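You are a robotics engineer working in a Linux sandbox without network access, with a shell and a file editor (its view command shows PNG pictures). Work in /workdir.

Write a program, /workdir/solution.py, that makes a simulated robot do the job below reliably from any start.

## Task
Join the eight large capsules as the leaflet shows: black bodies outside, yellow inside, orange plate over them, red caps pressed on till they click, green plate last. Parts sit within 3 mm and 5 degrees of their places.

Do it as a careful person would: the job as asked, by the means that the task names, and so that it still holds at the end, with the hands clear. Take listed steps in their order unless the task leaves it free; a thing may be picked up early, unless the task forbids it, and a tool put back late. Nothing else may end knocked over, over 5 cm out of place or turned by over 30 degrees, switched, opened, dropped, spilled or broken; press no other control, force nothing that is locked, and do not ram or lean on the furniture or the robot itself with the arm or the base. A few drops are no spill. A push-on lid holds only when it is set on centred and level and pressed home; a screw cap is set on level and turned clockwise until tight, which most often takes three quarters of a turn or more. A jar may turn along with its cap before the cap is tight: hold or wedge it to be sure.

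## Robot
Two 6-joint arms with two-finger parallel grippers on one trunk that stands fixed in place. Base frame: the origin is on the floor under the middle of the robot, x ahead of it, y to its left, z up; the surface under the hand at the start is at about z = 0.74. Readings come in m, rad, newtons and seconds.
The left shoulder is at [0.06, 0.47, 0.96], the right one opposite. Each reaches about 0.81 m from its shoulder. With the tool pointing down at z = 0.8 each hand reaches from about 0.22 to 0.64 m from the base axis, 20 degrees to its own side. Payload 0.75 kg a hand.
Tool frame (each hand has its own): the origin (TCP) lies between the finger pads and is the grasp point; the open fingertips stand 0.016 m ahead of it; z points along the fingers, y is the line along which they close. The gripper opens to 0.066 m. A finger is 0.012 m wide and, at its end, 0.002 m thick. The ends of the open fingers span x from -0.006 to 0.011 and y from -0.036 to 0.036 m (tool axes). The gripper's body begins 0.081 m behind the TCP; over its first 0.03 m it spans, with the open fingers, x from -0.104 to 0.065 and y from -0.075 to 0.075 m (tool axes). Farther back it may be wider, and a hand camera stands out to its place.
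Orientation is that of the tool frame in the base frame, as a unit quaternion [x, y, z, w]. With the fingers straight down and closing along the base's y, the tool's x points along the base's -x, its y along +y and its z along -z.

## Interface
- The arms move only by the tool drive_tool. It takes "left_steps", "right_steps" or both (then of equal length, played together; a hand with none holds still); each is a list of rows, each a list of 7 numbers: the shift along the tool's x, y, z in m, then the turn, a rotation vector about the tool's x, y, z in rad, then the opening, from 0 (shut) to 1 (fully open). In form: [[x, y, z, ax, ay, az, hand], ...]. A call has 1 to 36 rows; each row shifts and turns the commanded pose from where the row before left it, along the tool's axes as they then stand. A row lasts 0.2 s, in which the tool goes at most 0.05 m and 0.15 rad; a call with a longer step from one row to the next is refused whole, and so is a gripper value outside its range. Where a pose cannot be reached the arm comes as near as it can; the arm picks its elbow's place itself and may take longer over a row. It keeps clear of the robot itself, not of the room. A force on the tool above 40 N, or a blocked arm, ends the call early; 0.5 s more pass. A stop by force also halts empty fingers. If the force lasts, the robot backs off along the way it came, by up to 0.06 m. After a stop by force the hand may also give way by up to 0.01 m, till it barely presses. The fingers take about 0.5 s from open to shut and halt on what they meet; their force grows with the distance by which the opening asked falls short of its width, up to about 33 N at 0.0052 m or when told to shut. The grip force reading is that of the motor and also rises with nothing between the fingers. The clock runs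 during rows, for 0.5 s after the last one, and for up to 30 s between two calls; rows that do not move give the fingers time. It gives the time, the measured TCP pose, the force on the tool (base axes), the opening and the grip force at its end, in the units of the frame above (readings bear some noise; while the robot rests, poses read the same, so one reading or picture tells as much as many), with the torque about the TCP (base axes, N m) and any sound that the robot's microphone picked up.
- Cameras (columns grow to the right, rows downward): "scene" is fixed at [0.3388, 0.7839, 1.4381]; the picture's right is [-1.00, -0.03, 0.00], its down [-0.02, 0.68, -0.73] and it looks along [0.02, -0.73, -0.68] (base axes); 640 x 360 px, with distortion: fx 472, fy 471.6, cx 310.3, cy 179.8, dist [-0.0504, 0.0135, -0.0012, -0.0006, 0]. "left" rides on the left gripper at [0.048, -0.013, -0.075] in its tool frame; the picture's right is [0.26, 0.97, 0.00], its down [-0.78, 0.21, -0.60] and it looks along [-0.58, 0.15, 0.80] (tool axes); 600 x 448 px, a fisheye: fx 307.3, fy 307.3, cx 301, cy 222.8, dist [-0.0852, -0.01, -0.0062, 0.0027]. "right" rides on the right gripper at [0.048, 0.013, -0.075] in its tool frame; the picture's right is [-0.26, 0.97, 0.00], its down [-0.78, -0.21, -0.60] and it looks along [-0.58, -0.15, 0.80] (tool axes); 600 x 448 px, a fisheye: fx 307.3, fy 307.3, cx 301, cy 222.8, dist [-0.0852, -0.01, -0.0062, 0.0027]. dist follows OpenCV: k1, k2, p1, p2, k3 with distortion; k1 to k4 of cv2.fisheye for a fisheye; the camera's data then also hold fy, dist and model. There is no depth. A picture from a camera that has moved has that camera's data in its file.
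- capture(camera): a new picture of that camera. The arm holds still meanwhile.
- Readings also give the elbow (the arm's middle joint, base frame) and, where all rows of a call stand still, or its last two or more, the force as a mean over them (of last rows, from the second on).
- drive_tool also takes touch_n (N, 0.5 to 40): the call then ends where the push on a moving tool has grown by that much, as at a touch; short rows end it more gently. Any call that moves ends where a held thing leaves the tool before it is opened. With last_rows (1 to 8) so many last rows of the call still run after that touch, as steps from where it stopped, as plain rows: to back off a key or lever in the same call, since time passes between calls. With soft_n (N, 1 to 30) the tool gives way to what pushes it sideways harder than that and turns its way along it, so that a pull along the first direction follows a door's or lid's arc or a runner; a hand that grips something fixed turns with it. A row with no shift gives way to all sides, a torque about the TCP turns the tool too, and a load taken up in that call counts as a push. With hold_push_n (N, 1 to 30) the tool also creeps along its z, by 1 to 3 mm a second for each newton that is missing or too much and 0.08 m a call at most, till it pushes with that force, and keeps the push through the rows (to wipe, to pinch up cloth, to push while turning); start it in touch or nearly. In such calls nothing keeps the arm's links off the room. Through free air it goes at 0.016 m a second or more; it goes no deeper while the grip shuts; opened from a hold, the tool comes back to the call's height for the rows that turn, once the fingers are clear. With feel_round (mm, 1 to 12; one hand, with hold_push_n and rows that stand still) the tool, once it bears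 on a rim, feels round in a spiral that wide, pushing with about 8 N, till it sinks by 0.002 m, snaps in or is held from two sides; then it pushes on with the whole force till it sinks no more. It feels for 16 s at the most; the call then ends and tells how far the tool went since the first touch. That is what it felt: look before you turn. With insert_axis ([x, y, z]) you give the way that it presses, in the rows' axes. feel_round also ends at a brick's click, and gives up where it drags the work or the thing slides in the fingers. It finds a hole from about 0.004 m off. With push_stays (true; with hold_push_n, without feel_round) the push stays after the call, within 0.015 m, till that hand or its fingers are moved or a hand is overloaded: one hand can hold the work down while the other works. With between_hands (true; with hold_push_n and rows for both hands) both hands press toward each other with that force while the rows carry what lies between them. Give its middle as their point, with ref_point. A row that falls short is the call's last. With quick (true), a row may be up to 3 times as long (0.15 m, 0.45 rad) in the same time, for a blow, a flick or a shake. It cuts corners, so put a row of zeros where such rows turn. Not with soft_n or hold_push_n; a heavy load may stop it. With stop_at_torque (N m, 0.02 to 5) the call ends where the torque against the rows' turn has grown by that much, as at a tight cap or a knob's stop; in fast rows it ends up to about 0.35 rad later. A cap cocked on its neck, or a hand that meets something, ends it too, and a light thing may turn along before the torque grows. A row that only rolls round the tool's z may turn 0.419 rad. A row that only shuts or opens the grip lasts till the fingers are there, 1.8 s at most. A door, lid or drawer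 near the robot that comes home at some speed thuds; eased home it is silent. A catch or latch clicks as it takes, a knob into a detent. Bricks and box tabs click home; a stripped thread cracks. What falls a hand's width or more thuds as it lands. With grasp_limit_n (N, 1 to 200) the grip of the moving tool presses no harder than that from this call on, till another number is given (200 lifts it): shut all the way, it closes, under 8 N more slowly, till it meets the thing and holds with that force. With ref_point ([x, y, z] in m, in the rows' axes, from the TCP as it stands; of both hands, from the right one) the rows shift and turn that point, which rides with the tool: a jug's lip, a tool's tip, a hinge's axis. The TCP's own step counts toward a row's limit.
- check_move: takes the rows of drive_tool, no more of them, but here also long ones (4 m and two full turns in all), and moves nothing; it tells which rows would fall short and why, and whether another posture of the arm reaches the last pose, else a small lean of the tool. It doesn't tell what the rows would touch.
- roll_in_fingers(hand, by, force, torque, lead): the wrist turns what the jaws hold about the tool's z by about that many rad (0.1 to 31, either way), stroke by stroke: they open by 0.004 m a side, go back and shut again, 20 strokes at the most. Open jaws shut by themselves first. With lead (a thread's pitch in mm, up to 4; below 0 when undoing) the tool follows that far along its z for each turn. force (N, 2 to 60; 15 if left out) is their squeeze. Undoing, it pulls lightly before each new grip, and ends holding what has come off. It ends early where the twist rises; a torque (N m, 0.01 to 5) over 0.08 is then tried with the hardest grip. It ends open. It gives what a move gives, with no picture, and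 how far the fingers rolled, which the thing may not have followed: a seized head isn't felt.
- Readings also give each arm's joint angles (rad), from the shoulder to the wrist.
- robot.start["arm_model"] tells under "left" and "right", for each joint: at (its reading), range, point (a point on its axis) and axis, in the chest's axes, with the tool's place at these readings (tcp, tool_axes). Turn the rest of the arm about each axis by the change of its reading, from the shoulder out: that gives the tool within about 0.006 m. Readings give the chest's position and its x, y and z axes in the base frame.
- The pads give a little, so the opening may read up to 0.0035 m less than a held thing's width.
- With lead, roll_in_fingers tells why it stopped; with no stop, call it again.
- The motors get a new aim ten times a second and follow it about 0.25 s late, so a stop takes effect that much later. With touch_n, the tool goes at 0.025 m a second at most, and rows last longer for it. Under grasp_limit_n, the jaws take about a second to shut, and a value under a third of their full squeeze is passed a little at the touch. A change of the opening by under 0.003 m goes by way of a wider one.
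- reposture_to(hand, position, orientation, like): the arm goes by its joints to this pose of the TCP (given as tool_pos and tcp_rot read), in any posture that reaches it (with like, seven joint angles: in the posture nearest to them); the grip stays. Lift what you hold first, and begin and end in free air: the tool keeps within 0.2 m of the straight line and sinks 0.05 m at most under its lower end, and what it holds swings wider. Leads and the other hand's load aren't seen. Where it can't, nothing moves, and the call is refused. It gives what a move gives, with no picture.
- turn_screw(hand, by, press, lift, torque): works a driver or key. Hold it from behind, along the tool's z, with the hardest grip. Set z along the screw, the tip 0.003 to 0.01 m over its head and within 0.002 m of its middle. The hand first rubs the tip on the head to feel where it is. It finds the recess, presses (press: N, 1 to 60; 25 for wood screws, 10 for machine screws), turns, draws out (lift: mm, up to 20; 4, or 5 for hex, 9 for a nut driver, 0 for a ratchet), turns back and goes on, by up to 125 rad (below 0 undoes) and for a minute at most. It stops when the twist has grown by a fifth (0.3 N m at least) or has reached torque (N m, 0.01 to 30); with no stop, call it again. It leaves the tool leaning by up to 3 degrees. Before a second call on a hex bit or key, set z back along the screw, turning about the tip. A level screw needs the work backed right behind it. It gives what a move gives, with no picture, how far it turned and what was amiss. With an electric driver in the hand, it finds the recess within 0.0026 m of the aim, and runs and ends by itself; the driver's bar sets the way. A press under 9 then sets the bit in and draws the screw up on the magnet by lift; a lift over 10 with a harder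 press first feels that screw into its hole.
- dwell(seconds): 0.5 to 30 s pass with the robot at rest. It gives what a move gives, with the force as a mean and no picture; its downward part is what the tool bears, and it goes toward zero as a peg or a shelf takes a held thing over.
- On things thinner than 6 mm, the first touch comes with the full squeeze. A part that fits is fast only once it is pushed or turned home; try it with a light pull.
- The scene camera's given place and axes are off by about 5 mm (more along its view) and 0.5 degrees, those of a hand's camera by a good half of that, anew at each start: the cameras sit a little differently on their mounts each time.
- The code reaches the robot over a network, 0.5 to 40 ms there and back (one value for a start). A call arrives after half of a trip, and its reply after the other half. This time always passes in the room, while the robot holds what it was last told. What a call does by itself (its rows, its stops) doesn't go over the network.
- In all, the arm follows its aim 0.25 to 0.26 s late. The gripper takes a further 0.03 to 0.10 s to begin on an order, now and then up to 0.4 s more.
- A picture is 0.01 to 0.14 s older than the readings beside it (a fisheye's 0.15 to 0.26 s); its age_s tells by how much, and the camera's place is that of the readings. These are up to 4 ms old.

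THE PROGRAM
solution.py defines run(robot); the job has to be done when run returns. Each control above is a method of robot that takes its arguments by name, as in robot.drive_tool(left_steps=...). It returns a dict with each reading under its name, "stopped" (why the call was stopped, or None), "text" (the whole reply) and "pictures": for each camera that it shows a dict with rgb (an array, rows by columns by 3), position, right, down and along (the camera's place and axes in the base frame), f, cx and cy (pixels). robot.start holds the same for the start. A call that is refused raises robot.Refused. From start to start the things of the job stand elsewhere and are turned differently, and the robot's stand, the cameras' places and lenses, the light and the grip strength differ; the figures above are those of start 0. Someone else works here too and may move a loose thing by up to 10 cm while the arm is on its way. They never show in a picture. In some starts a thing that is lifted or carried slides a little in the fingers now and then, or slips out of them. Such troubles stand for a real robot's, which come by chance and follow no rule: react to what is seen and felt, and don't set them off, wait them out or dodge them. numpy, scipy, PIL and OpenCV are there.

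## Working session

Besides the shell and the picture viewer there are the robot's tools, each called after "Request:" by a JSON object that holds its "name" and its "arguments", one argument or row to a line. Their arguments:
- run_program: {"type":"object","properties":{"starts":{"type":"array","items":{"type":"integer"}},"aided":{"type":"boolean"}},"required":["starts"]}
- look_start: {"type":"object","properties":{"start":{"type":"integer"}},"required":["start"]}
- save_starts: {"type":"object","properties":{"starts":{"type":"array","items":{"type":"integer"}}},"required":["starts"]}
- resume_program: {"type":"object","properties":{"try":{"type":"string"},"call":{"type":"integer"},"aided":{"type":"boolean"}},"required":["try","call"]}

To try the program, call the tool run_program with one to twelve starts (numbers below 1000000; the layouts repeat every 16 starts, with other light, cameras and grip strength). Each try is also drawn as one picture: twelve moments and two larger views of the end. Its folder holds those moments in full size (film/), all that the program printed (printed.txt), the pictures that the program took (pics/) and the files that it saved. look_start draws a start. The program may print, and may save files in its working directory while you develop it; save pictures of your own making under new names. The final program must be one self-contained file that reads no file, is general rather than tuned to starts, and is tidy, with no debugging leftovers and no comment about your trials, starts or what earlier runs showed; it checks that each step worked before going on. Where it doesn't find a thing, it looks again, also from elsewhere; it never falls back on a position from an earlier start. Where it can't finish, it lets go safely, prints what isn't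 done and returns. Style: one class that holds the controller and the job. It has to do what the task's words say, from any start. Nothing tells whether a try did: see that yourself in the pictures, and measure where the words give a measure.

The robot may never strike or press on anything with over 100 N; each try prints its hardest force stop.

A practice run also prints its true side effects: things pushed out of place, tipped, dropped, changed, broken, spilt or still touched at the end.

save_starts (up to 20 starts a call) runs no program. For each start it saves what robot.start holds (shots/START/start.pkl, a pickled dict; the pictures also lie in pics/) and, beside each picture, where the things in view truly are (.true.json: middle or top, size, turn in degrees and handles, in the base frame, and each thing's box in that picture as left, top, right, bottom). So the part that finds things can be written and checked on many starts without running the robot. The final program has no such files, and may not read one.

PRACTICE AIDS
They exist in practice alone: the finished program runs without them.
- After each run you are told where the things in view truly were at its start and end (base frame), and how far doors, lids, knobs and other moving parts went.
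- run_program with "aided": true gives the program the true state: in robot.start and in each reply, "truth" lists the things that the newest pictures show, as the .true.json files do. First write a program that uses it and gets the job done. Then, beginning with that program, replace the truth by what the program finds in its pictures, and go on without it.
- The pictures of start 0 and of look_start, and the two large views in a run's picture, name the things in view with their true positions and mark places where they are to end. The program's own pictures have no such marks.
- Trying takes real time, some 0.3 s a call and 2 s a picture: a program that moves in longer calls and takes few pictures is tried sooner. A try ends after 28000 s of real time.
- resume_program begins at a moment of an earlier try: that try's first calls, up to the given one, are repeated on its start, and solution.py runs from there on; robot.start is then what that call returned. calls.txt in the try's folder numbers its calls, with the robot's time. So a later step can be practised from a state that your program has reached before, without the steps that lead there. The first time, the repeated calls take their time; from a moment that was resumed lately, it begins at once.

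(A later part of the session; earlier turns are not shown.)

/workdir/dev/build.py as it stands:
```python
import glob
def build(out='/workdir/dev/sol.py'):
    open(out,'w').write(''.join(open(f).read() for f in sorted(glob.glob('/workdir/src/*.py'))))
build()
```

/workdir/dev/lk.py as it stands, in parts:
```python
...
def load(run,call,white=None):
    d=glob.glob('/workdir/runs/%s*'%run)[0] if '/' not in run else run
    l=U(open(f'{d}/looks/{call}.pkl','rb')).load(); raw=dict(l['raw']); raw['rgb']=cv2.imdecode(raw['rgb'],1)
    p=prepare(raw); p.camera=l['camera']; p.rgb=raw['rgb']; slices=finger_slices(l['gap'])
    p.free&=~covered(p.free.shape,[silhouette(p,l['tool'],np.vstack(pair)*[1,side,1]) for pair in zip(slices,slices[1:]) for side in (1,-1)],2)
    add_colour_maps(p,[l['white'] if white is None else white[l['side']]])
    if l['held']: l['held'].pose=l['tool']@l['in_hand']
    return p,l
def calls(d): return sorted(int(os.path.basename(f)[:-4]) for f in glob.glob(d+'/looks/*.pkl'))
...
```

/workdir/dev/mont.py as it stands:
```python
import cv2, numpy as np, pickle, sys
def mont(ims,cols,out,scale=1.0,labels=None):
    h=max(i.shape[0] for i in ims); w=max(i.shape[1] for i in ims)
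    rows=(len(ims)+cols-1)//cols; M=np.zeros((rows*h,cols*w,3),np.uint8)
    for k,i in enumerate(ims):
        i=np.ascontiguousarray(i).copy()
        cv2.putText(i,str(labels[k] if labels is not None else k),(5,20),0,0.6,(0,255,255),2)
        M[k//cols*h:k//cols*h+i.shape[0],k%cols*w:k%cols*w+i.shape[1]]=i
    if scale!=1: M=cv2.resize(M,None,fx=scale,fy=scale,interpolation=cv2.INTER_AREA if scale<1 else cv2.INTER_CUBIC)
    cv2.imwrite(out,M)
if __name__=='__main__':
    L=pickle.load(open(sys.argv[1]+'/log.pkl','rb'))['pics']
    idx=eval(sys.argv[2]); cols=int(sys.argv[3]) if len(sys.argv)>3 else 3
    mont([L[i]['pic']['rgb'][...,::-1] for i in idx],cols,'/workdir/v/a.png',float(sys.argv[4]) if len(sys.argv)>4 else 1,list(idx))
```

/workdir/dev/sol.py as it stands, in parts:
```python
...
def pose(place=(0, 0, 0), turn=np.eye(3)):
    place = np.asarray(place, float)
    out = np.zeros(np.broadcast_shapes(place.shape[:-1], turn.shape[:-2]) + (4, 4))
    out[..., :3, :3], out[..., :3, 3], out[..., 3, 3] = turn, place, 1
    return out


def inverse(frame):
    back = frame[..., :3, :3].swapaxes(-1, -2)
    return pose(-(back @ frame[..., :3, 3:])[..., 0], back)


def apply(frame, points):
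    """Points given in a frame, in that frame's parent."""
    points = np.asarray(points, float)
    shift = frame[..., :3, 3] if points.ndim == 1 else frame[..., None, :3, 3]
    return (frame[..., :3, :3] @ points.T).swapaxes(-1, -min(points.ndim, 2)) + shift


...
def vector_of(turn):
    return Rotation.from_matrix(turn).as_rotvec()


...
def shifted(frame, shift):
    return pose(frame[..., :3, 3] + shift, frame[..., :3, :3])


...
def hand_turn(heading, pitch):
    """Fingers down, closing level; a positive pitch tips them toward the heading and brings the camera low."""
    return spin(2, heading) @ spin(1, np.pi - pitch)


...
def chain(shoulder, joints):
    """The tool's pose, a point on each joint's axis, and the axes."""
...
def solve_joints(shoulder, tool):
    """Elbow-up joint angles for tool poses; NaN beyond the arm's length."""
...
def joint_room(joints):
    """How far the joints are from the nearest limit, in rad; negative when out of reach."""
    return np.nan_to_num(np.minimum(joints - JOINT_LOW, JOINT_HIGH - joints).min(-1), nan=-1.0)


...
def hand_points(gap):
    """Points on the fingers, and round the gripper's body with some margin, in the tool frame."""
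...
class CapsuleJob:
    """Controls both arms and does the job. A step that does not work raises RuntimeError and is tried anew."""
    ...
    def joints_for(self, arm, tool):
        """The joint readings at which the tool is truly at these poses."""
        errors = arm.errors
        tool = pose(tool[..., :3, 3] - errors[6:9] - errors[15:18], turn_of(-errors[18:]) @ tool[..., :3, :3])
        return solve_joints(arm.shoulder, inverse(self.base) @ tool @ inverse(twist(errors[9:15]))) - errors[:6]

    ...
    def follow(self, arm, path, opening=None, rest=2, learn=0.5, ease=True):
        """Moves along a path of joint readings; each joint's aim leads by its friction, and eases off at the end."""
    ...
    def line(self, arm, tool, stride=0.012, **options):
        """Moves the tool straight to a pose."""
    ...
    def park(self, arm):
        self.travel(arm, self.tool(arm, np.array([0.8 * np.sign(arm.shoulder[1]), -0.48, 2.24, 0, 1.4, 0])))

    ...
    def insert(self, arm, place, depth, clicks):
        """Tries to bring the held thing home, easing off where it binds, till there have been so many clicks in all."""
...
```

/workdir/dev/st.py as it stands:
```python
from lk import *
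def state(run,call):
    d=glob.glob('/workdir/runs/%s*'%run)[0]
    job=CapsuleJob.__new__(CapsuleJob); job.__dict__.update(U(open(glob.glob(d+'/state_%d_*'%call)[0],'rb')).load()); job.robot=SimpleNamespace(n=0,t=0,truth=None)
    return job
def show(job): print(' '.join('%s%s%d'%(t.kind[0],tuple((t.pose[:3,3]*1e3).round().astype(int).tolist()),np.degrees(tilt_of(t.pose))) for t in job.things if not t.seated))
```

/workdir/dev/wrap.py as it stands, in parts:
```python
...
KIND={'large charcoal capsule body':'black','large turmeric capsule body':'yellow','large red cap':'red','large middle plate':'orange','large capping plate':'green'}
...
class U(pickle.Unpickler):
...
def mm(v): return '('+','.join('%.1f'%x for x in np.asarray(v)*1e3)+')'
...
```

```bash
cd /workdir && grep -n "STEP" runs/027_start17/dev.log | sed -n 12,15p; awk '$1>=440 && $1<=520' runs/027_start17/dev.log | cut -c1-250 | head -24;  awk '$1>=795 && $1<=860' runs/027_start17/dev.log | cut -c1-250 | head -30
```

```text
154: 429   681 STEP 11 red
178: 492   795 STEP 12 red
252: 812  1194 STEP 12 red
264: 846  1254 STEP 13 red
 441   716   settle n 3 (1.2,0.2,2.5)
 446   722   hold gap 15.6 sc 24 sh 0.51 chg (-0.2,-0.1,0.0) [-0. -0. -0.] true-est(-0.4,0.1,0.9) tilt 0/0
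 448   729   hold gap 15.6 sc 16 sh 0.35 chg (-0.1,0.0,0.1) [ 0. -0.  0.] true-est(-0.2,0.3,1.4) tilt 1/0
 450   731   hold gap 15.6 sc 10 sh 0.22 chg (-0.1,0.0,-0.0) [ 0. -0.  0.] true-est(0.0,-0.3,1.7) tilt 1/1
 450   731   settle n 0 (1.4,0.5,0.2)
 452   734   lower left 0.3  (-0.9,-0.1,1.9)1 (-0.4,0.1,0.3)1
 457   740   inspect (-148.2,-220.1,762.2) lead 0.27 true-est(0.2,0.1,-0.2) tilt 0/0
 457   740   route left cost 1.4 final pitch -29
 460   754   confirm sc 0.82 moved (0.0,0.2,0.0) true-est(0.2,-0.1,-0.2) tilt 0/0
 462   756   confirm sc 0.82 moved (-0.1,-0.0,0.0) true-est(0.2,-0.0,-0.2) tilt 0/0
 465   761   settle n 3 (-0.1,-0.3,1.0)
 470   767   hold gap 15.6 sc 25 sh 0.54 chg (1.1,0.1,0.8) [ 0. -0.  0.] true-est(0.2,-0.5,0.8) tilt 0/0
 472   771   hold gap 15.6 sc 23 sh 0.49 chg (-0.1,0.1,0.1) [0. 0. 0.] true-est(0.0,0.3,1.4) tilt 2/1
 474   773   hold gap 15.6 sc 24 sh 0.51 chg (-0.0,0.1,0.1) [ 0. -0.  0.] true-est(0.3,-0.3,1.4) tilt 1/0
 480   781   settle n 6 (-0.5,-0.5,0.2)
 488   791   lower left -2.0 click (1.2,-1.4,19.4)3 (0.4,-1.5,15.0)3 (-0.8,-0.9,8.7)2 (2.0,0.3,5.0)2 (2.4,0.0,3.5)2 (1.6,0.2,0.5)2 (1.4,0.3,-0.3)2 (1.3,-0.6,-2.0)4
 492   795    look sc 9 sh 0.14 step (0.2,-0.0,-0.2)
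 492   795   seated true-est(0.0,0.0,0.5) tilt 0/0
 492   795 STEP 12 red
 494   798    look sc 12 sh 0.25 step (-0.6,-0.2,0.1)
 494   798   inspect (-190.1,-22.0,762.2) lead 0.26 true-est(0.1,0.0,-0.2) tilt 0/0
 494   798   route left cost 1.0 final pitch -25
 496   802   confirm sc 0.82 moved (-0.1,0.1,0.0) true-est(0.2,-0.0,-0.2) tilt 0/0
 498   804    look sc 11 sh 0.37 step (-0.1,0.0,0.1)
 799  1175   lower left -1.3  (-0.2,-0.4,1.4)2 (0.3,-1.2,-0.6)3 (1.0,-0.9,-1.0)4 (1.2,-1.0,-1.0)5 (1.2,-1.5,-1.0)8 (1.4,-1.8,-1.3)8
 801  1178 SETBACK do_step the red part does not go into its place
 803  1180   hold gap 16.0 sc 23 sh 0.49 chg (-0.0,-0.0,-0.0) [-0.  0. -0.] true-est(1.7,-0.5,2.2) tilt 1/0
 805  1185   hold gap 16.0 sc 19 sh 0.41 chg (0.2,-0.2,-0.2) [-0.  -0.1 -0. ] true-est(-0.5,-0.2,2.0) tilt 1/0
 807  1187   hold gap 16.0 sc 16 sh 0.34 chg (-0.0,0.1,-0.0) [ 0. -0.  0.] true-est(-0.4,-0.1,3.0) tilt 2/0
 807  1187   settle n 0 (1.1,-0.8,-0.2)
 809  1190   lower left -0.1  (-0.9,1.3,0.3)2 (1.9,-2.0,-0.1)2
 812  1194 STEP 12 red
 814  1198   inspect (-129.9,-164.8,762.2) lead 0.27 true-est(-0.1,-0.2,-0.2) tilt 0/0
 814  1198   route left cost 1.1 final pitch -25
 817  1209   confirm sc 0.82 moved (-0.0,0.1,0.0) true-est(-0.1,-0.2,-0.2) tilt 0/0
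 819  1211   confirm sc 0.76 moved (-0.2,-0.2,0.0) true-est(0.2,-0.0,-0.2) tilt 0/0
 822  1215   settle n 3 (-0.4,0.8,-1.1)
 827  1221   hold gap 15.5 sc 27 sh 0.58 chg (0.8,0.1,0.7) [ 0. -0.  0.] true-est(-0.2,-0.2,0.9) tilt 0/0
 830  1237   hold gap 15.5 sc 24 sh 0.52 chg (-0.2,0.1,0.3) [0.  0.1 0. ] true-est(0.7,0.7,1.7) tilt 1/0
 832  1238   hold gap 15.5 sc 23 sh 0.50 chg (-0.1,0.0,0.2) [0. 0. 0.] true-est(0.8,0.0,1.8) tilt 2/1
 835  1242   settle n 3 (-0.2,0.4,-1.4)
 842  1251   lower left -2.1 click (0.1,-0.1,12.8)2 (-0.3,-0.9,9.5)2 (0.8,-0.8,5.0)2 (1.1,-0.4,1.0)2 (1.6,-2.1,1.5)-0 (1.2,-1.2,-1.1)3 (0.9,-1.1,-2.1)5
 846  1254   seated true-est(1.0,-1.0,0.5) tilt 0/0
 846  1254 STEP 13 red
 849  1266   inspect (77.5,-218.2,762.2) lead 0.27 true-est(-0.5,0.2,-0.2) tilt 0/0
 849  1266   route right cost 1.2 final pitch -35
 851  1269   confirm sc 0.84 moved (1.0,-0.3,0.0) true-est(-1.5,0.5,-0.2) tilt 0/0
 853  1271   confirm sc 0.81 moved (-1.0,0.1,0.0) true-est(-0.5,0.4,-0.2) tilt 0/0
 855  1274   settle n 2 (0.3,0.0,-1.4)
 860  1280    look sc 9 sh 0.14 step (0.1,0.1,-0.2)
 860  1280   hold gap 15.9 sc 21 sh 0.45 chg (-0.5,-0.1,0.0) [-0. -0. -0.] true-est(-0.8,0.6,-0.1) tilt 0/0
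```

```bash
cd /workdir && awk '$1>=498 && $1<=560' runs/027_start17/dev.log | cut -c1-250 | head -14; awk '$1>=640 && $1<=700' runs/027_start26/dev.log | cut -c1-250; cd dev; python - <<'E'
from lk import *
d='/workdir/runs/027_start17'
for c in calls(d):
    if 500<c<580:
        l=U(open(f'{d}/looks/{c}.pkl','rb')).load()
        print(c,l['caller'][:7],[('%s %s t%d'%(KIND[t['name']][0],mm(t['centre']-l['O']),t['tilt'])) for t in l['truth'] if t['name'] in KIND and np.linalg.norm((t['centre']-l['O'])[:2]-HOLES[3])<.01])
E
```

```text
 498   804    look sc 11 sh 0.37 step (-0.1,0.0,0.1)
 498   804   confirm sc 0.76 moved (0.5,0.4,0.0) true-est(-0.4,-0.4,-0.2) tilt 0/0
 500   807   settle n 2 (0.7,0.2,-1.0)
 505   814   hold gap 16.0 sc 10 sh 0.22 chg (1.1,0.1,-3.0) [-0. -0. -0.] true-est(-0.5,-0.1,1.5) tilt 1/0
 508   822   hold gap 16.0 sc 24 sh 0.51 chg (-0.1,0.1,0.1) [0.  0.1 0. ] true-est(0.3,-0.0,1.6) tilt 1/0
 510   824   hold gap 16.0 sc 22 sh 0.47 chg (0.0,-0.0,-0.0) [-0.  0. -0.] true-est(0.1,0.2,2.0) tilt 1/1
 513   828   settle n 3 (0.3,-0.4,-0.1)
 523   840   lower left -0.2  (0.5,-0.9,14.8)1 (-0.8,-0.4,9.9)2 (-0.2,-1.5,6.3)2 (-1.0,1.1,0.5)2 (-0.1,-0.8,0.3)-3 (-0.1,-1.4,0.2)3 (0.3,-1.4,-0.1)6 (1.3,-2.1,-0.1)9 (1.4,-2.0,-0.1)12 (1.4,-2.1,-0.2)12
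 530   849   lower left -0.1  (-1.1,0.6,0.3)-1 (1.6,-1.5,0.5)2 (0.9,-1.4,0.2)6 (0.8,-1.4,0.1)6 (1.9,-2.0,-0.1)10 (1.8,-2.2,-0.1)9
 537   859   lower left -0.2  (-1.7,0.6,0.2)3 (0.6,-0.8,0.3)4 (1.2,-1.8,0.1)4 (1.5,-1.9,-0.2)9 (1.6,-2.0,-0.2)10 (1.9,-2.4,-0.2)12
 540   862   hold gap 16.0 sc 16 sh 0.35 chg (-0.0,0.1,0.1) [0. 0. 0.] true-est(-0.3,-0.1,1.7) tilt 1/0
 542   863   hold gap 16.0 sc 24 sh 0.50 chg (-0.0,-0.1,-0.0) [-0.  0. -0.] true-est(-0.1,0.3,0.7) tilt 1/1
 551   875   settle n 9 (-3.3,0.1,-2.4)
 560   887   lower left -0.3  (-2.2,-0.4,11.9)4 (-0.7,-1.5,10.5)5 (0.6,-0.3,3.0)2 (-0.1,-0.1,0.8)1 (0.8,-1.4,-0.0)7 (0.6,-1.3,-0.1)5 (1.7,-2.1,0.0)8 (1.8,-2.3,-0.1)10 (2.0,-2.4,-0.3)13
 641   965   seated true-est(-0.0,0.0,0.5) tilt 0/0
 641   965 STEP 15 red
 643   970   inspect (-5.3,-347.8,750.2) lead 0.22 true-est(-0.7,-0.2,-0.2) tilt 0/0
 643   970   route right cost 1.8 final pitch -40
 646   981   confirm sc 0.95 moved (-1.4,-0.0,0.0) true-est(0.7,-0.2,-0.2) tilt 0/0
 648   983    look sc 11 sh 0.43 step (-0.2,-0.2,0.1)
 648   983   confirm sc 0.89 moved (-0.5,-0.0,0.0) true-est(1.2,-0.2,-0.2) tilt 0/0
 649   984   settle n 1 (-0.7,0.5,0.7)
 654   991   hold gap 15.7 sc 15 sh 0.31 chg (-0.9,-0.2,-0.5) [-0. -0. -0.] true-est(0.6,0.5,0.6) tilt 0/0
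 657  1003   hold gap 15.7 sc 13 sh 0.28 chg (-1.2,-0.2,2.2) [ 0.  -0.1  0. ] true-est(-0.4,-0.8,2.0) tilt 2/1
 659  1005   hold gap 15.7 sc 20 sh 0.42 chg (0.1,-0.0,0.0) [0. 0. 0.] true-est(0.1,-0.7,1.6) tilt 1/0
 668  1017   settle n 9 (-0.4,0.9,-0.9)
 674  1024   lower left 6.9 click (-0.3,1.4,15.9)2 (0.3,0.9,13.2)2 (0.2,-1.2,8.3)2 (1.1,1.5,5.6)2 (0.9,1.5,5.5)1 (1.5,1.1,6.9)5
 676  1027   lower left 43.6  (6.9,9.0,43.6)8
 678  1028    look sc 8 sh 0.08 step (-0.2,-0.0,-0.1)
 678  1028   hold gap 15.7 sc 23 sh 0.49 chg (0.2,-0.0,-0.2) [0.  0.1 0. ] true-est(-1.5,-2.5,-0.4) tilt 7/7
 678  1028 SETBACK do_step the right arm does not reach there
 678  1028 SETBACK rise the right arm does not reach there
 678  1028 SETBACK rise the right arm does not reach there
 679  1028    look sc 0 sh 0.01 step (0.1,0.0,-0.0)
 679  1028   hold gap 15.7 sc 23 sh 0.50 chg (0.1,0.0,-0.2) [0.  0.1 0. ] true-est(-1.4,-2.5,-1.5) tilt 7/7
 681  1033   hold gap 15.7 sc 21 sh 0.46 chg (-0.1,0.0,-0.1) [0.  0.1 0. ] true-est(0.3,0.3,1.4) tilt 0/0
 683  1035   hold gap 15.4 sc 27 sh 0.58 chg (-0.2,-0.1,-0.5) [0.  0.1 0. ] true-est(-0.4,0.1,2.2) tilt 7/2
 688  1043   settle n 5 (1.5,1.0,-0.7)
 689  1044   lower left 4.0  (2.2,2.6,4.0)24
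 692  1048 STEP 15 red
 694  1052    look sc 13 sh 0.57 step (-0.1,-0.4,-0.2)
 694  1052   inspect (63.0,-348.1,750.2) lead 0.22 true-est(-48.0,293.1,44.8) tilt 0/0
 694  1052   route right cost 1.8 final pitch -40
 697  1063   confirm sc 0.95 moved (-0.6,0.8,0.0) true-est(-47.4,292.3,44.8) tilt 0/0
 699  1065   confirm sc 0.81 moved (0.0,0.4,0.0) true-est(-47.4,291.9,44.8) tilt 0/0
505 measure ['b (13.0,54.0,781.0) t0']
508 measure ['b (13.0,54.0,781.0) t0', 'r (11.0,54.0,826.0) t1']
510 measure ['b (13.0,54.0,781.0) t0', 'r (16.0,53.0,818.0) t1']
540 measure ['b (14.0,55.0,781.0) t0', 'r (11.0,54.0,813.0) t1']
542 measure ['b (14.0,55.0,781.0) t0', 'r (19.0,52.0,817.0) t1']
577 measure ['b (15.0,54.0,781.0) t2', 'r (15.0,54.0,815.0) t0']
579 measure ['b (15.0,54.0,781.0) t2', 'r (18.0,54.0,816.0) t0']
```

```bash
cd /workdir/dev; sed -n '668,677p' ../runs/027_start26/calls.txt | cut -c1-200; python - <<'E'
from st import *
np.set_printoptions(precision=2)
job=state('027_start26',641); arm=job.arms[1]; print(arm.errors[:6],arm.sag)
d='/workdir/runs/027_start26'
for c in (648,654,657,659,678,679,681,683):
    l=U(open(f'{d}/looks/{c}.pkl','rb')).load(); print(c,job.joints_for(arm,l['tool']),mm(l['tool'][:3,3]))
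l=U(open(f'{d}/looks/659.pkl','rb')).load()
for dz in (0,.01,.02,.03): print(dz,job.joints_for(arm,shifted(l['tool'],-dz*UP)))
print(pickle.load(open('/workdir/shots/0/start.pkl','rb'))['arm_model']['right']['range'])
E
```

```text
668 1016.9 s drive_tool
669 1018.1 s drive_tool
670 1019.2 s drive_tool
671 1020.3 s drive_tool
672 1021.7 s drive_tool
673 1023.0 s drive_tool
674 1024.5 s drive_tool
675 1025.9 s drive_tool
676 1027.0 s drive_tool
677 1028.5 s drive_tool
[ 0.02  0.   -0.   -0.08  0.01  0.  ] [-0.   -0.02  0.01 -0.   -0.01  0.  ]
648 [0.13 1.07 1.   0.62 1.54 0.78] (-0.5,-352.2,756.2)
654 [0.12 0.96 1.02 0.62 1.62 0.83] (-2.0,-353.8,813.1)
657 [ 1.    1.2   0.49 -0.5   0.99 -2.19] (-20.3,12.6,824.3)
659 [ 1.    1.19  0.53 -0.51  0.95 -2.16] (-19.0,15.2,820.4)
678 [ 1.    1.18  0.34 -0.49  1.03 -2.19] (-10.0,30.3,899.3)
679 [ 1.    1.18  0.34 -0.49  1.03 -2.19] (-10.0,30.3,899.3)
681 [ 1.12  0.96  1.02 -0.49  1.61 -0.84] (-163.7,-133.5,813.2)
683 [ 1.13  1.02  0.99 -0.49  1.57 -0.81] (-161.0,-125.0,788.2)
0 [ 1.    1.19  0.53 -0.51  0.95 -2.16]
0.01 [ 1.    1.21  0.53 -0.52  0.93 -2.14]
0.02 [ 1.    1.22  0.53 -0.53  0.92 -2.13]
0.03 [ 1.    1.24  0.52 -0.54  0.91 -2.12]
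[[-3.05433, 3.05433], [-1.81514, 1.22173], [0.0, 0.0], [0.03491, 3.10669], [-3.05433, 3.05433], [-1.8326, 2.19911], [-3.05433, 3.05433]]
```

```bash
cd /workdir && awk '$1>=508 && $1<=615' runs/027_start19/dev.log | grep -v "look sc" | cut -c1-200; awk '$1>=138 && $1<=175' runs/027_start27/dev.log | cut -c1-200
```

```text
 508   872   confirm sc 0.30 moved (0.0,0.0,0.0) true-est(0.4,-0.5,-0.3) tilt 117/116
 510   874   confirm sc 0.73 moved (0.0,0.0,0.0) true-est(0.4,-0.5,-0.3) tilt 117/116
 519   884   settle n 9 (1.3,9.9,25.0)
 522   889 SETBACK do_step the fingers did not take the red part properly
 524   893 STEP 12 red
 524   893 SEARCH red
 526   900   found ['(-61.2,-354.5,750.2)', '(-158.2,-154.5,762.2)', '(-143.2,-208.0,762.2)', '(-229.7,-46.9,750.2)', '(-123.7,-89.7,762.2)']
 528   902   inspect (-123.8,-90.0,761.3) lead 0.43 true-est(0.8,-0.0,-0.3) tilt 117/116
 528   902   route right cost 5.3 via (-88.0,-124.0,764.0) pitch 61
 530   918   confirm sc 0.00 moved (0.0,0.0,0.0) true-est(0.8,-0.0,-0.3) tilt 117/116
 532   920   confirm sc 0.59 moved (0.0,0.0,0.0) true-est(0.8,-0.0,-0.3) tilt 117/116
 541   932   settle n 9 (0.5,15.1,31.5)
 544   937 SETBACK do_step the fingers did not take the red part properly
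 546   941 STEP 12 red
 546   941 SEARCH red
 549   949   found ['(-61.2,-354.5,750.2)', '(-158.4,-155.3,762.2)', '(-143.3,-209.0,762.2)', '(-229.7,-46.9,750.2)', '(-120.6,-93.4,762.2)']
 558   960 SETBACK do_step the red part is not where it was seen
 559   965 STEP 12 red
 559   965 SEARCH red
 561   973   found ['(-61.2,-354.5,750.2)', '(-158.4,-155.3,762.2)', '(-143.3,-209.0,762.2)', '(-229.7,-46.9,750.2)', '(-118.6,-91.7,762.2)']
 573   994 SETBACK do_step the red part is not where it was seen
 574   998 STEP 12 red
 574   998 SEARCH red
 576  1001   found ['(-61.2,-354.5,750.2)', '(-158.4,-155.3,762.2)', '(-142.6,-207.7,762.2)', '(-222.9,-46.2,750.2)', '(-121.7,-90.1,762.2)']
 589  1020 SETBACK do_step the red part is not where it was seen
 590  1024 STEP 12 red
 590  1024 SEARCH red
 614  1055 SETBACK view the right arm was stopped: stopped in row 5 (right hand): the arm was blocked; the commanded pose is now the measured one
 138   270   inspect (-100.8,363.2,757.0) lead 1.56 true-est(-0.2,-0.2,-0.0) tilt 0/0
 138   270   route left cost 0.1 final pitch -35
 140   274    look sc 4 sh 0.19 step (0.0,0.0,-0.0)
 140   274   confirm sc 1.21 moved (1.3,0.2,0.0) true-est(-1.5,-0.3,-0.0) tilt 0/0
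 142   276    look sc 2 sh 0.14 step (0.2,0.1,-0.2)
 142   276   confirm sc 1.27 moved (-0.8,0.5,0.0) true-est(-0.7,-0.9,-0.0) tilt 0/0
 148   283   settle n 6 (-0.9,-0.9,2.9)
 153   290    look sc 0 sh 0.01 step (0.0,0.1,-0.0)
 153   290   hold gap 12.9 sc 21 sh 0.44 chg (-0.1,-0.1,-0.2) [-0.  0. -0.] true-est(-0.6,-0.7,-0.6) tilt 1/0
 153   290 SETBACK do_step the yellow part sits badly in the hand
 155   291    look sc 0 sh 0.00 step (0.0,0.0,-0.0)
 155   291   hold gap 12.9 sc 19 sh 0.40 chg (0.1,-0.0,-0.2) [-0. -0. -0.] true-est(-0.8,-1.1,-0.6) tilt 2/1
 155   291 SETBACK set_aside the yellow part sits badly in the hand
 161   303 STEP 3 yellow
 163   305   inspect (-213.8,138.9,757.0) lead 1.35 true-est(0.8,-0.9,-0.0) tilt 0/0
 163   305   route left cost 0.1 final pitch -35
 165   308    look sc 7 sh 0.34 step (0.1,-0.0,0.2)
 165   308   confirm sc 1.17 moved (0.9,-0.5,0.0) true-est(-0.1,-0.4,-0.0) tilt 0/0
 167   310    look sc 6 sh 0.43 step (-0.2,0.0,0.1)
 167   310   confirm sc 1.31 moved (-0.6,0.7,0.0) true-est(0.5,-1.1,-0.0) tilt 0/0
 168   311   settle n 1 (-0.0,0.6,0.3)
 173   317    look sc 2 sh 0.14 step (-0.2,0.0,-0.0)
 173   317   hold gap 12.8 sc 13 sh 0.27 chg (1.4,-0.4,-3.4) [-0.1  0.3 -0.1] true-est(-0.4,-0.2,-3.0) tilt 1/0
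```

```bash
cd /workdir/dev; python - <<'E'
from st import *
np.set_printoptions(precision=2)
job=state('027_start19',524); arm=job.arms[1]
d='/workdir/runs/027_start19'
for c in (508,510,530,532):
    l=U(open(f'{d}/looks/{c}.pkl','rb')).load(); j=job.joints_for(arm,l['tool']); pts=chain(arm.shoulder,j)[1]; print(c,j,mm(l['tool'][:3,3]),'z',l['tool'][:3,2],'elbow',mm(pts[2]),'wrist',mm(pts[3]))
print(glob.glob(d+'/film/*'))
E
python lk.py 027_start19 510,532,549,561 2; sed -n '612,616p' ../runs/027_start19/calls.txt
```

```text
508 [ 1.31  0.54  1.98 -1.61  0.93  2.44] (-129.3,-92.8,848.8) z [ 0.87  0.11 -0.48] elbow (112.6,-271.6,1186.6) wrist (157.5,-102.1,943.2)
510 [ 1.31  0.7   1.95 -1.7   0.94  2.59] (-129.1,-91.8,794.7) z [ 0.88  0.11 -0.47] elbow (120.6,-239.4,1151.3) wrist (157.0,-100.7,887.8)
530 [ 1.32  0.54  1.92 -1.52  0.99  2.32] (-126.4,-88.6,863.7) z [ 0.88  0.06 -0.46] elbow (110.6,-271.9,1187.2) wrist (157.8,-87.3,955.5)
532 [ 1.32  0.71  1.92 -1.65  0.97  2.52] (-128.3,-92.9,793.2) z [ 0.88  0.07 -0.47] elbow (120.1,-236.1,1147.5) wrist (156.6,-93.8,885.9)
['/workdir/runs/027_start19/film/07_620s.png', '/workdir/runs/027_start19/film/03_132s.png', '/workdir/runs/027_start19/film/04_200s.png', '/workdir/runs/027_start19/film/10_1111s.png', '/workdir/runs/027_start19/film/06_450s.png', '/workdir/runs/027_start19/film/08_810s.png', '/workdir/runs/027_start19/film/02_85s.png', '/workdir/runs/027_start19/film/09_948s.png', '/workdir/runs/027_start19/film/00_0s.png', '/workdir/runs/027_start19/film/11_1287s.png', '/workdir/runs/027_start19/film/01_37s.png', '/workdir/runs/027_start19/film/05_279s.png']
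612 1052.8 s drive_tool
613 1052.8 s capture
614 1055.0 s drive_tool
615 1055.8 s drive_tool
616 1056.7 s drive_tool
```

View /workdir/v/a.png

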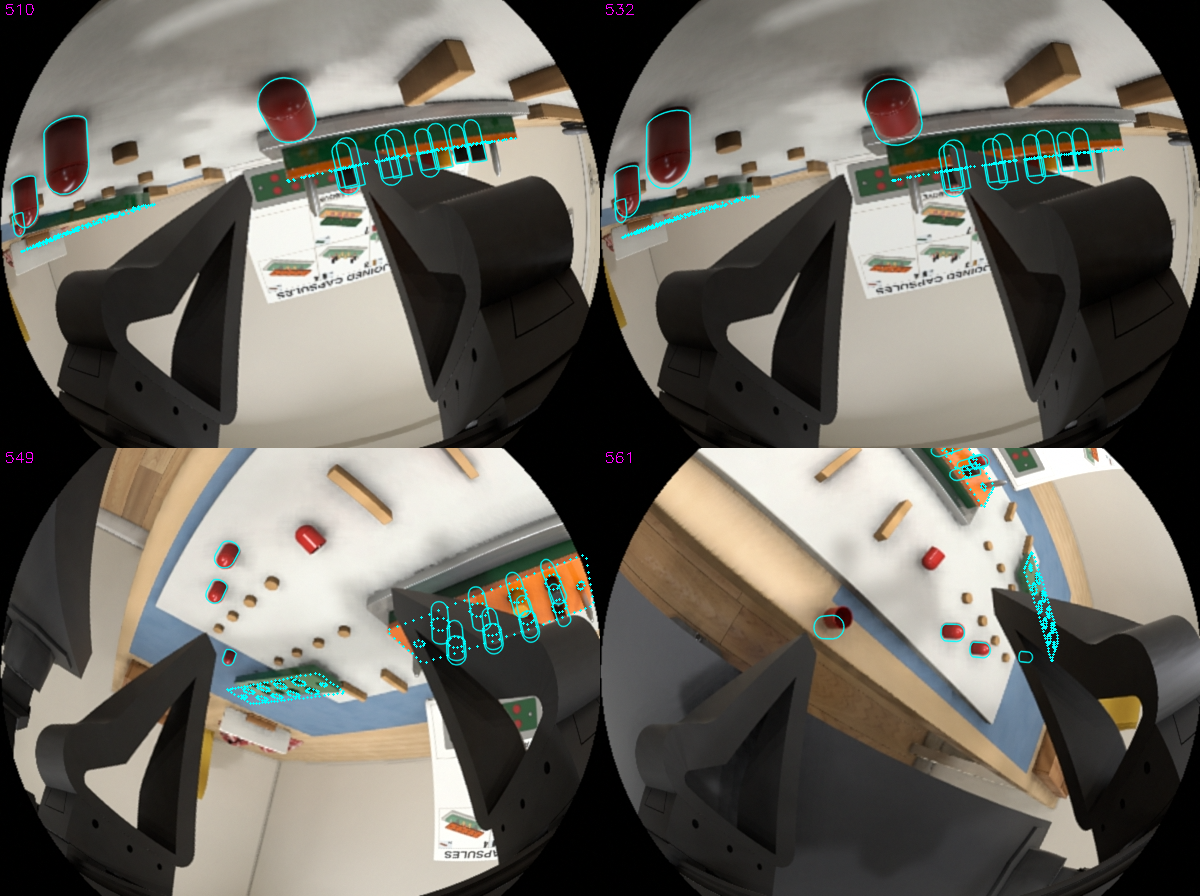

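```bash
cd /workdir && cat > solution.py <<'E'
import sys; sys.path.insert(0,'/workdir/dev')
from sol import *
import pickle,re
def run(robot):
    job=CapsuleJob(robot); arm=job.arms[1]; job.park(job.arms[0]); log=open('exp.log','w')
    job.follow(arm,[arm.joints+(np.array([1.31,.3,1.98,-1.61,.93,2.44])-arm.joints)*k/30 for k in range(1,31)])
    rng=np.random.default_rng(0); out=[]
    while len(out)<330:
        tool=pose([rng.uniform(.22,.42),rng.uniform(-.45,.2),rng.uniform(.745,.83)],hand_turn(rng.uniform(-np.pi,np.pi),rng.uniform(-1.15,1.15)))
        j=solve_joints(arm.shoulder,tool); w=tool[:3,3]-.2*tool[:3,2]
        if not joint_room(j)>0.1 or w[0]>.27 or w[2]>.99: continue
        step=inverse(arm.aim)@tool
        try: r=robot.check_move(right_steps=[[*step[:3,3].tolist(),*vector_of(step[:3,:3]).tolist(),1.0]])
        except robot.Refused as e: print('refused',e,file=log); continue
        out.append((tool,j,r['text']))
    pickle.dump(out,open('probe.pkl','wb'))
    for j2,j4,j6 in ((.54,-1.61,2.44),(.7,-1.7,2.59),(.78,-1.75,2.65),(.54,-1.61,2.44)):
        g=np.array([1.31,j2,1.95,j4,.94,j6]); job.follow(arm,[arm.joints+(g-arm.joints)*k/6 for k in range(1,7)],learn=0)
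        print((arm.joints-g).round(3),[l for l in job.reply['text'].split('\n') if not re.match(r'\w+( \w+)?: [\[\d]',l)],[k for k in job.reply if k[:4] not in ('left','righ')],file=log)
E
(cd dev; python build.py)
```

```text
(no output)
```

Request:
{"name": "run_program", "arguments": {
  "starts": [15],
  "aided": true
}}

```text
start 15: the program ran to its end; ended at 25 s after 336 calls; force stops 0; side effects: none; picture: runs/028_start15/film.png
truly, at the start (base frame, m): large charcoal capsule body middle [0.584, 0.239, 0.769], turned -62.0 degrees; large turmeric capsule body middle [0.368, 0.354, 0.757], turned 51.0 degrees; large turmeric capsule body middle [0.355, 0.208, 0.769], turned -9.0 degrees; large charcoal capsule body middle [0.353, 0.141, 0.769], turned -89.0 degrees; large charcoal capsule body middle [0.314, 0.021, 0.757], turned 141.0 degrees; large turmeric capsule body middle [0.524, 0.362, 0.757], turned -180.0 degrees; large turmeric capsule body middle [0.457, 0.359, 0.757], turned -41.0 degrees; large charcoal capsule body middle [0.584, 0.169, 0.769], turned 37.0 degrees; large middle plate middle [0.395, 0.01, 0.767], turned -90.0 degrees; large capping plate middle [0.61, -0.203, 0.77], turned -90.0 degrees; large red cap middle [0.326, -0.242, 0.762], turned 59.0 degrees; large red cap middle [0.465, -0.156, 0.762], turned -165.0 degrees; large red cap middle [0.359, -0.304, 0.762], turned -104.0 degrees; large red cap middle [0.303, -0.177, 0.75], turned -155.0 degrees; large red cap middle [0.593, -0.053, 0.762], turned 25.0 degrees; large red cap middle [0.536, -0.362, 0.75], turned -43.0 degrees
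truly, at the end (base frame, m): large charcoal capsule body middle [0.584, 0.239, 0.769], turned -62.0 degrees; large turmeric capsule body middle [0.368, 0.354, 0.757], turned 51.0 degrees; large turmeric capsule body middle [0.355, 0.208, 0.769], turned -9.0 degrees; large charcoal capsule body middle [0.353, 0.141, 0.769], turned -89.0 degrees; large charcoal capsule body middle [0.314, 0.021, 0.757], turned 141.0 degrees; large turmeric capsule body middle [0.524, 0.362, 0.757], turned -180.0 degrees; large turmeric capsule body middle [0.457, 0.359, 0.757], turned -41.0 degrees; large charcoal capsule body middle [0.584, 0.169, 0.769], turned 37.0 degrees; large middle plate middle [0.395, 0.01, 0.767], turned -90.0 degrees; large capping plate middle [0.61, -0.203, 0.77], turned -90.0 degrees; large red cap middle [0.326, -0.242, 0.762], turned 59.0 degrees; large red cap middle [0.465, -0.156, 0.762], turned -165.0 degrees; large red cap middle [0.359, -0.304, 0.762], turned -104.0 degrees; large red cap middle [0.303, -0.177, 0.75], turned -155.0 degrees; large red cap middle [0.593, -0.053, 0.762], turned 25.0 degrees; large red cap middle [0.536, -0.362, 0.75], turned -43.0 degrees
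```

```bash
cd /workdir && d=$(ls -d runs/028*); cut -c1-600 $d/exp.log | tail -6; python - <<E
import pickle,collections,re
o=pickle.load(open('$d/probe.pkl','rb'))
for k,v in collections.Counter(re.sub(r'[-\d.]+','#',t)[:330] for _,_,t in o).most_common(9): print(v,k)
E
```

```text
[ 0.    -0.003 -0.005  0.008  0.007 -0.011] ["right joints allow a turn about the tool's z of: [0.524, -5.411]"] ['stopped', 'text', 'time', 'chest position', 'chest axes', 'truth', 'pictures']
[ 0.001  0.003  0.003 -0.004  0.002  0.   ] ["right joints allow a turn about the tool's z of: [0.349, -2.269]"] ['stopped', 'text', 'time', 'chest position', 'chest axes', 'truth', 'pictures']
[-0.002 -0.07   0.     0.04   0.001 -0.058] ["right hand out of reach, approached as far as the arm can: row 2 (row 2: the arm would meet the robot's body; short by 0.004 m and 0.0 rad)", "right joints allow a turn about the tool's z of: [0.349, -5.585]"] ['stopped', 'text', 'time', 'chest position', 'chest axes', 'truth', 'pictures']
[ 0.002 -0.048 -0.007  0.034  0.011 -0.051] ["right joints allow a turn about the tool's z of: [0.524, -5.411]"] ['stopped', 'text', 'time', 'chest position', 'chest axes', 'truth', 'pictures']
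170 every row is in reach
64 right hand would fall short: row # (row #: the arm would meet the robot's body; short by # m and # rad; no clear posture reaches the last pose from here; it does with the tool turned by [#, #, #] rad about the base axes)
43 right hand would fall short: row # (row #: joint # at its end (# is at the shoulder); short by # m and # rad; another posture of the arm reaches the last pose)
26 right hand would fall short: row # (row #: joint # at its end (# is at the shoulder); short by # m and # rad; no clear posture reaches the last pose from here; it does with the tool turned by [#, #, #] rad about the base axes)
12 right hand would fall short: row # (row #: joint # at its end (# is at the shoulder); short by # m and # rad; no clear posture reaches the last pose from here)
11 right hand would fall short: row # (row #: the arm would meet the robot's body; short by # m and # rad; no clear posture reaches the last pose from here)
2 right hand would fall short: row # (row #: joint #, # at its end (# is at the shoulder); short by # m and # rad; another posture of the arm reaches the last pose)
1 right hand would fall short: row # (row #: joint #, # at its end (# is at the shoulder); short by # m and # rad; no clear posture reaches the last pose from here; it does with the tool turned by [#, #, #] rad about the base axes)
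1 right hand would fall short: row # (row #: the arm can't take that pose from this posture; short by # m and # rad; another posture of the arm reaches the last pose)
```

```bash
cd /workdir/dev && python - <<'E'
from st import *
o=pickle.load(open('/workdir/runs/028_start15/probe.pkl','rb'))
ok=np.array([t for t,j,x in o if 'every row' in x]); bad=np.array([t for t,j,x in o if 'robot\'s body' in x])
def feats(T):
    W=apply(T,np.array([0,0,-.2])); H=apply(T,hand_points(.066)); return W,H
im=np.full((520,1400,3),255,np.uint8)
for T,col in ((ok,(0,160,0)),(bad,(0,0,255))):
    W,H=feats(T)
    for w,h in zip(W,H):
        cv2.circle(im,(int(w[0]*2000),int((1.0-w[2])*2000)),3,col,-1)
        cv2.circle(im,(700+int(w[0]*2000),int((.3-w[1])*600)),3,col,-1)
for x in (.1,.15,.2,.25): cv2.line(im,(int(x*2000),0),(int(x*2000),520),(200,200,200)); cv2.putText(im,str(x),(int(x*2000),515),0,.4,(0,0,0))
for z in (.85,.9,.95): cv2.line(im,(0,int((1-z)*2000)),(600,int((1-z)*2000)),(200,200,200)); cv2.putText(im,str(z),(0,int((1-z)*2000)),0,.4,(0,0,0))
cv2.imwrite('/workdir/v/a.png',im)
# model test: hand points over a box x<X up to Z; wrist sphere radius r
best=[]
for X in np.arange(.17,.24,.01):
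  for Z in np.arange(.80,.88,.01):
    for r in (0,.02,.03,.04,.05,.06,.07):
      def hit(T):
        W,H=feats(T); A=apply(T,np.array([(0,0,-.2),(0,0,-.16)]))
        d=np.hypot(np.maximum(A[...,0]-X,0),np.maximum(A[...,2]-Z,0))
        return ((H[...,0]<X)&(H[...,2]<Z)).any(1)|(d<=r).any(1)
      best.append((3*(~hit(bad)).sum()+hit(ok).sum(),round(X,2),round(Z,2),r,(~hit(bad)).sum(),hit(ok).sum()))
print([tuple(map(float,b)) for b in sorted(best)[:8]]); print([tuple(map(float,b)) for b in best if b[1:3]==(.2,.84)])
E
```

```text
[(44.0, 0.18, 0.81, 0.0, 5.0, 29.0), (44.0, 0.18, 0.81, 0.02, 5.0, 29.0), (44.0, 0.18, 0.81, 0.03, 5.0, 29.0), (44.0, 0.18, 0.81, 0.04, 5.0, 29.0), (44.0, 0.18, 0.81, 0.05, 5.0, 29.0), (46.0, 0.17, 0.81, 0.0, 10.0, 16.0), (46.0, 0.17, 0.81, 0.02, 10.0, 16.0), (46.0, 0.17, 0.81, 0.03, 10.0, 16.0)]
[(125.0, 0.2, 0.84, 0.0, 0.0, 125.0), (125.0, 0.2, 0.84, 0.02, 0.0, 125.0), (126.0, 0.2, 0.84, 0.03, 0.0, 126.0), (127.0, 0.2, 0.84, 0.04, 0.0, 127.0), (128.0, 0.2, 0.84, 0.05, 0.0, 128.0), (131.0, 0.2, 0.84, 0.06, 0.0, 131.0), (132.0, 0.2, 0.84, 0.07, 0.0, 132.0)]
```

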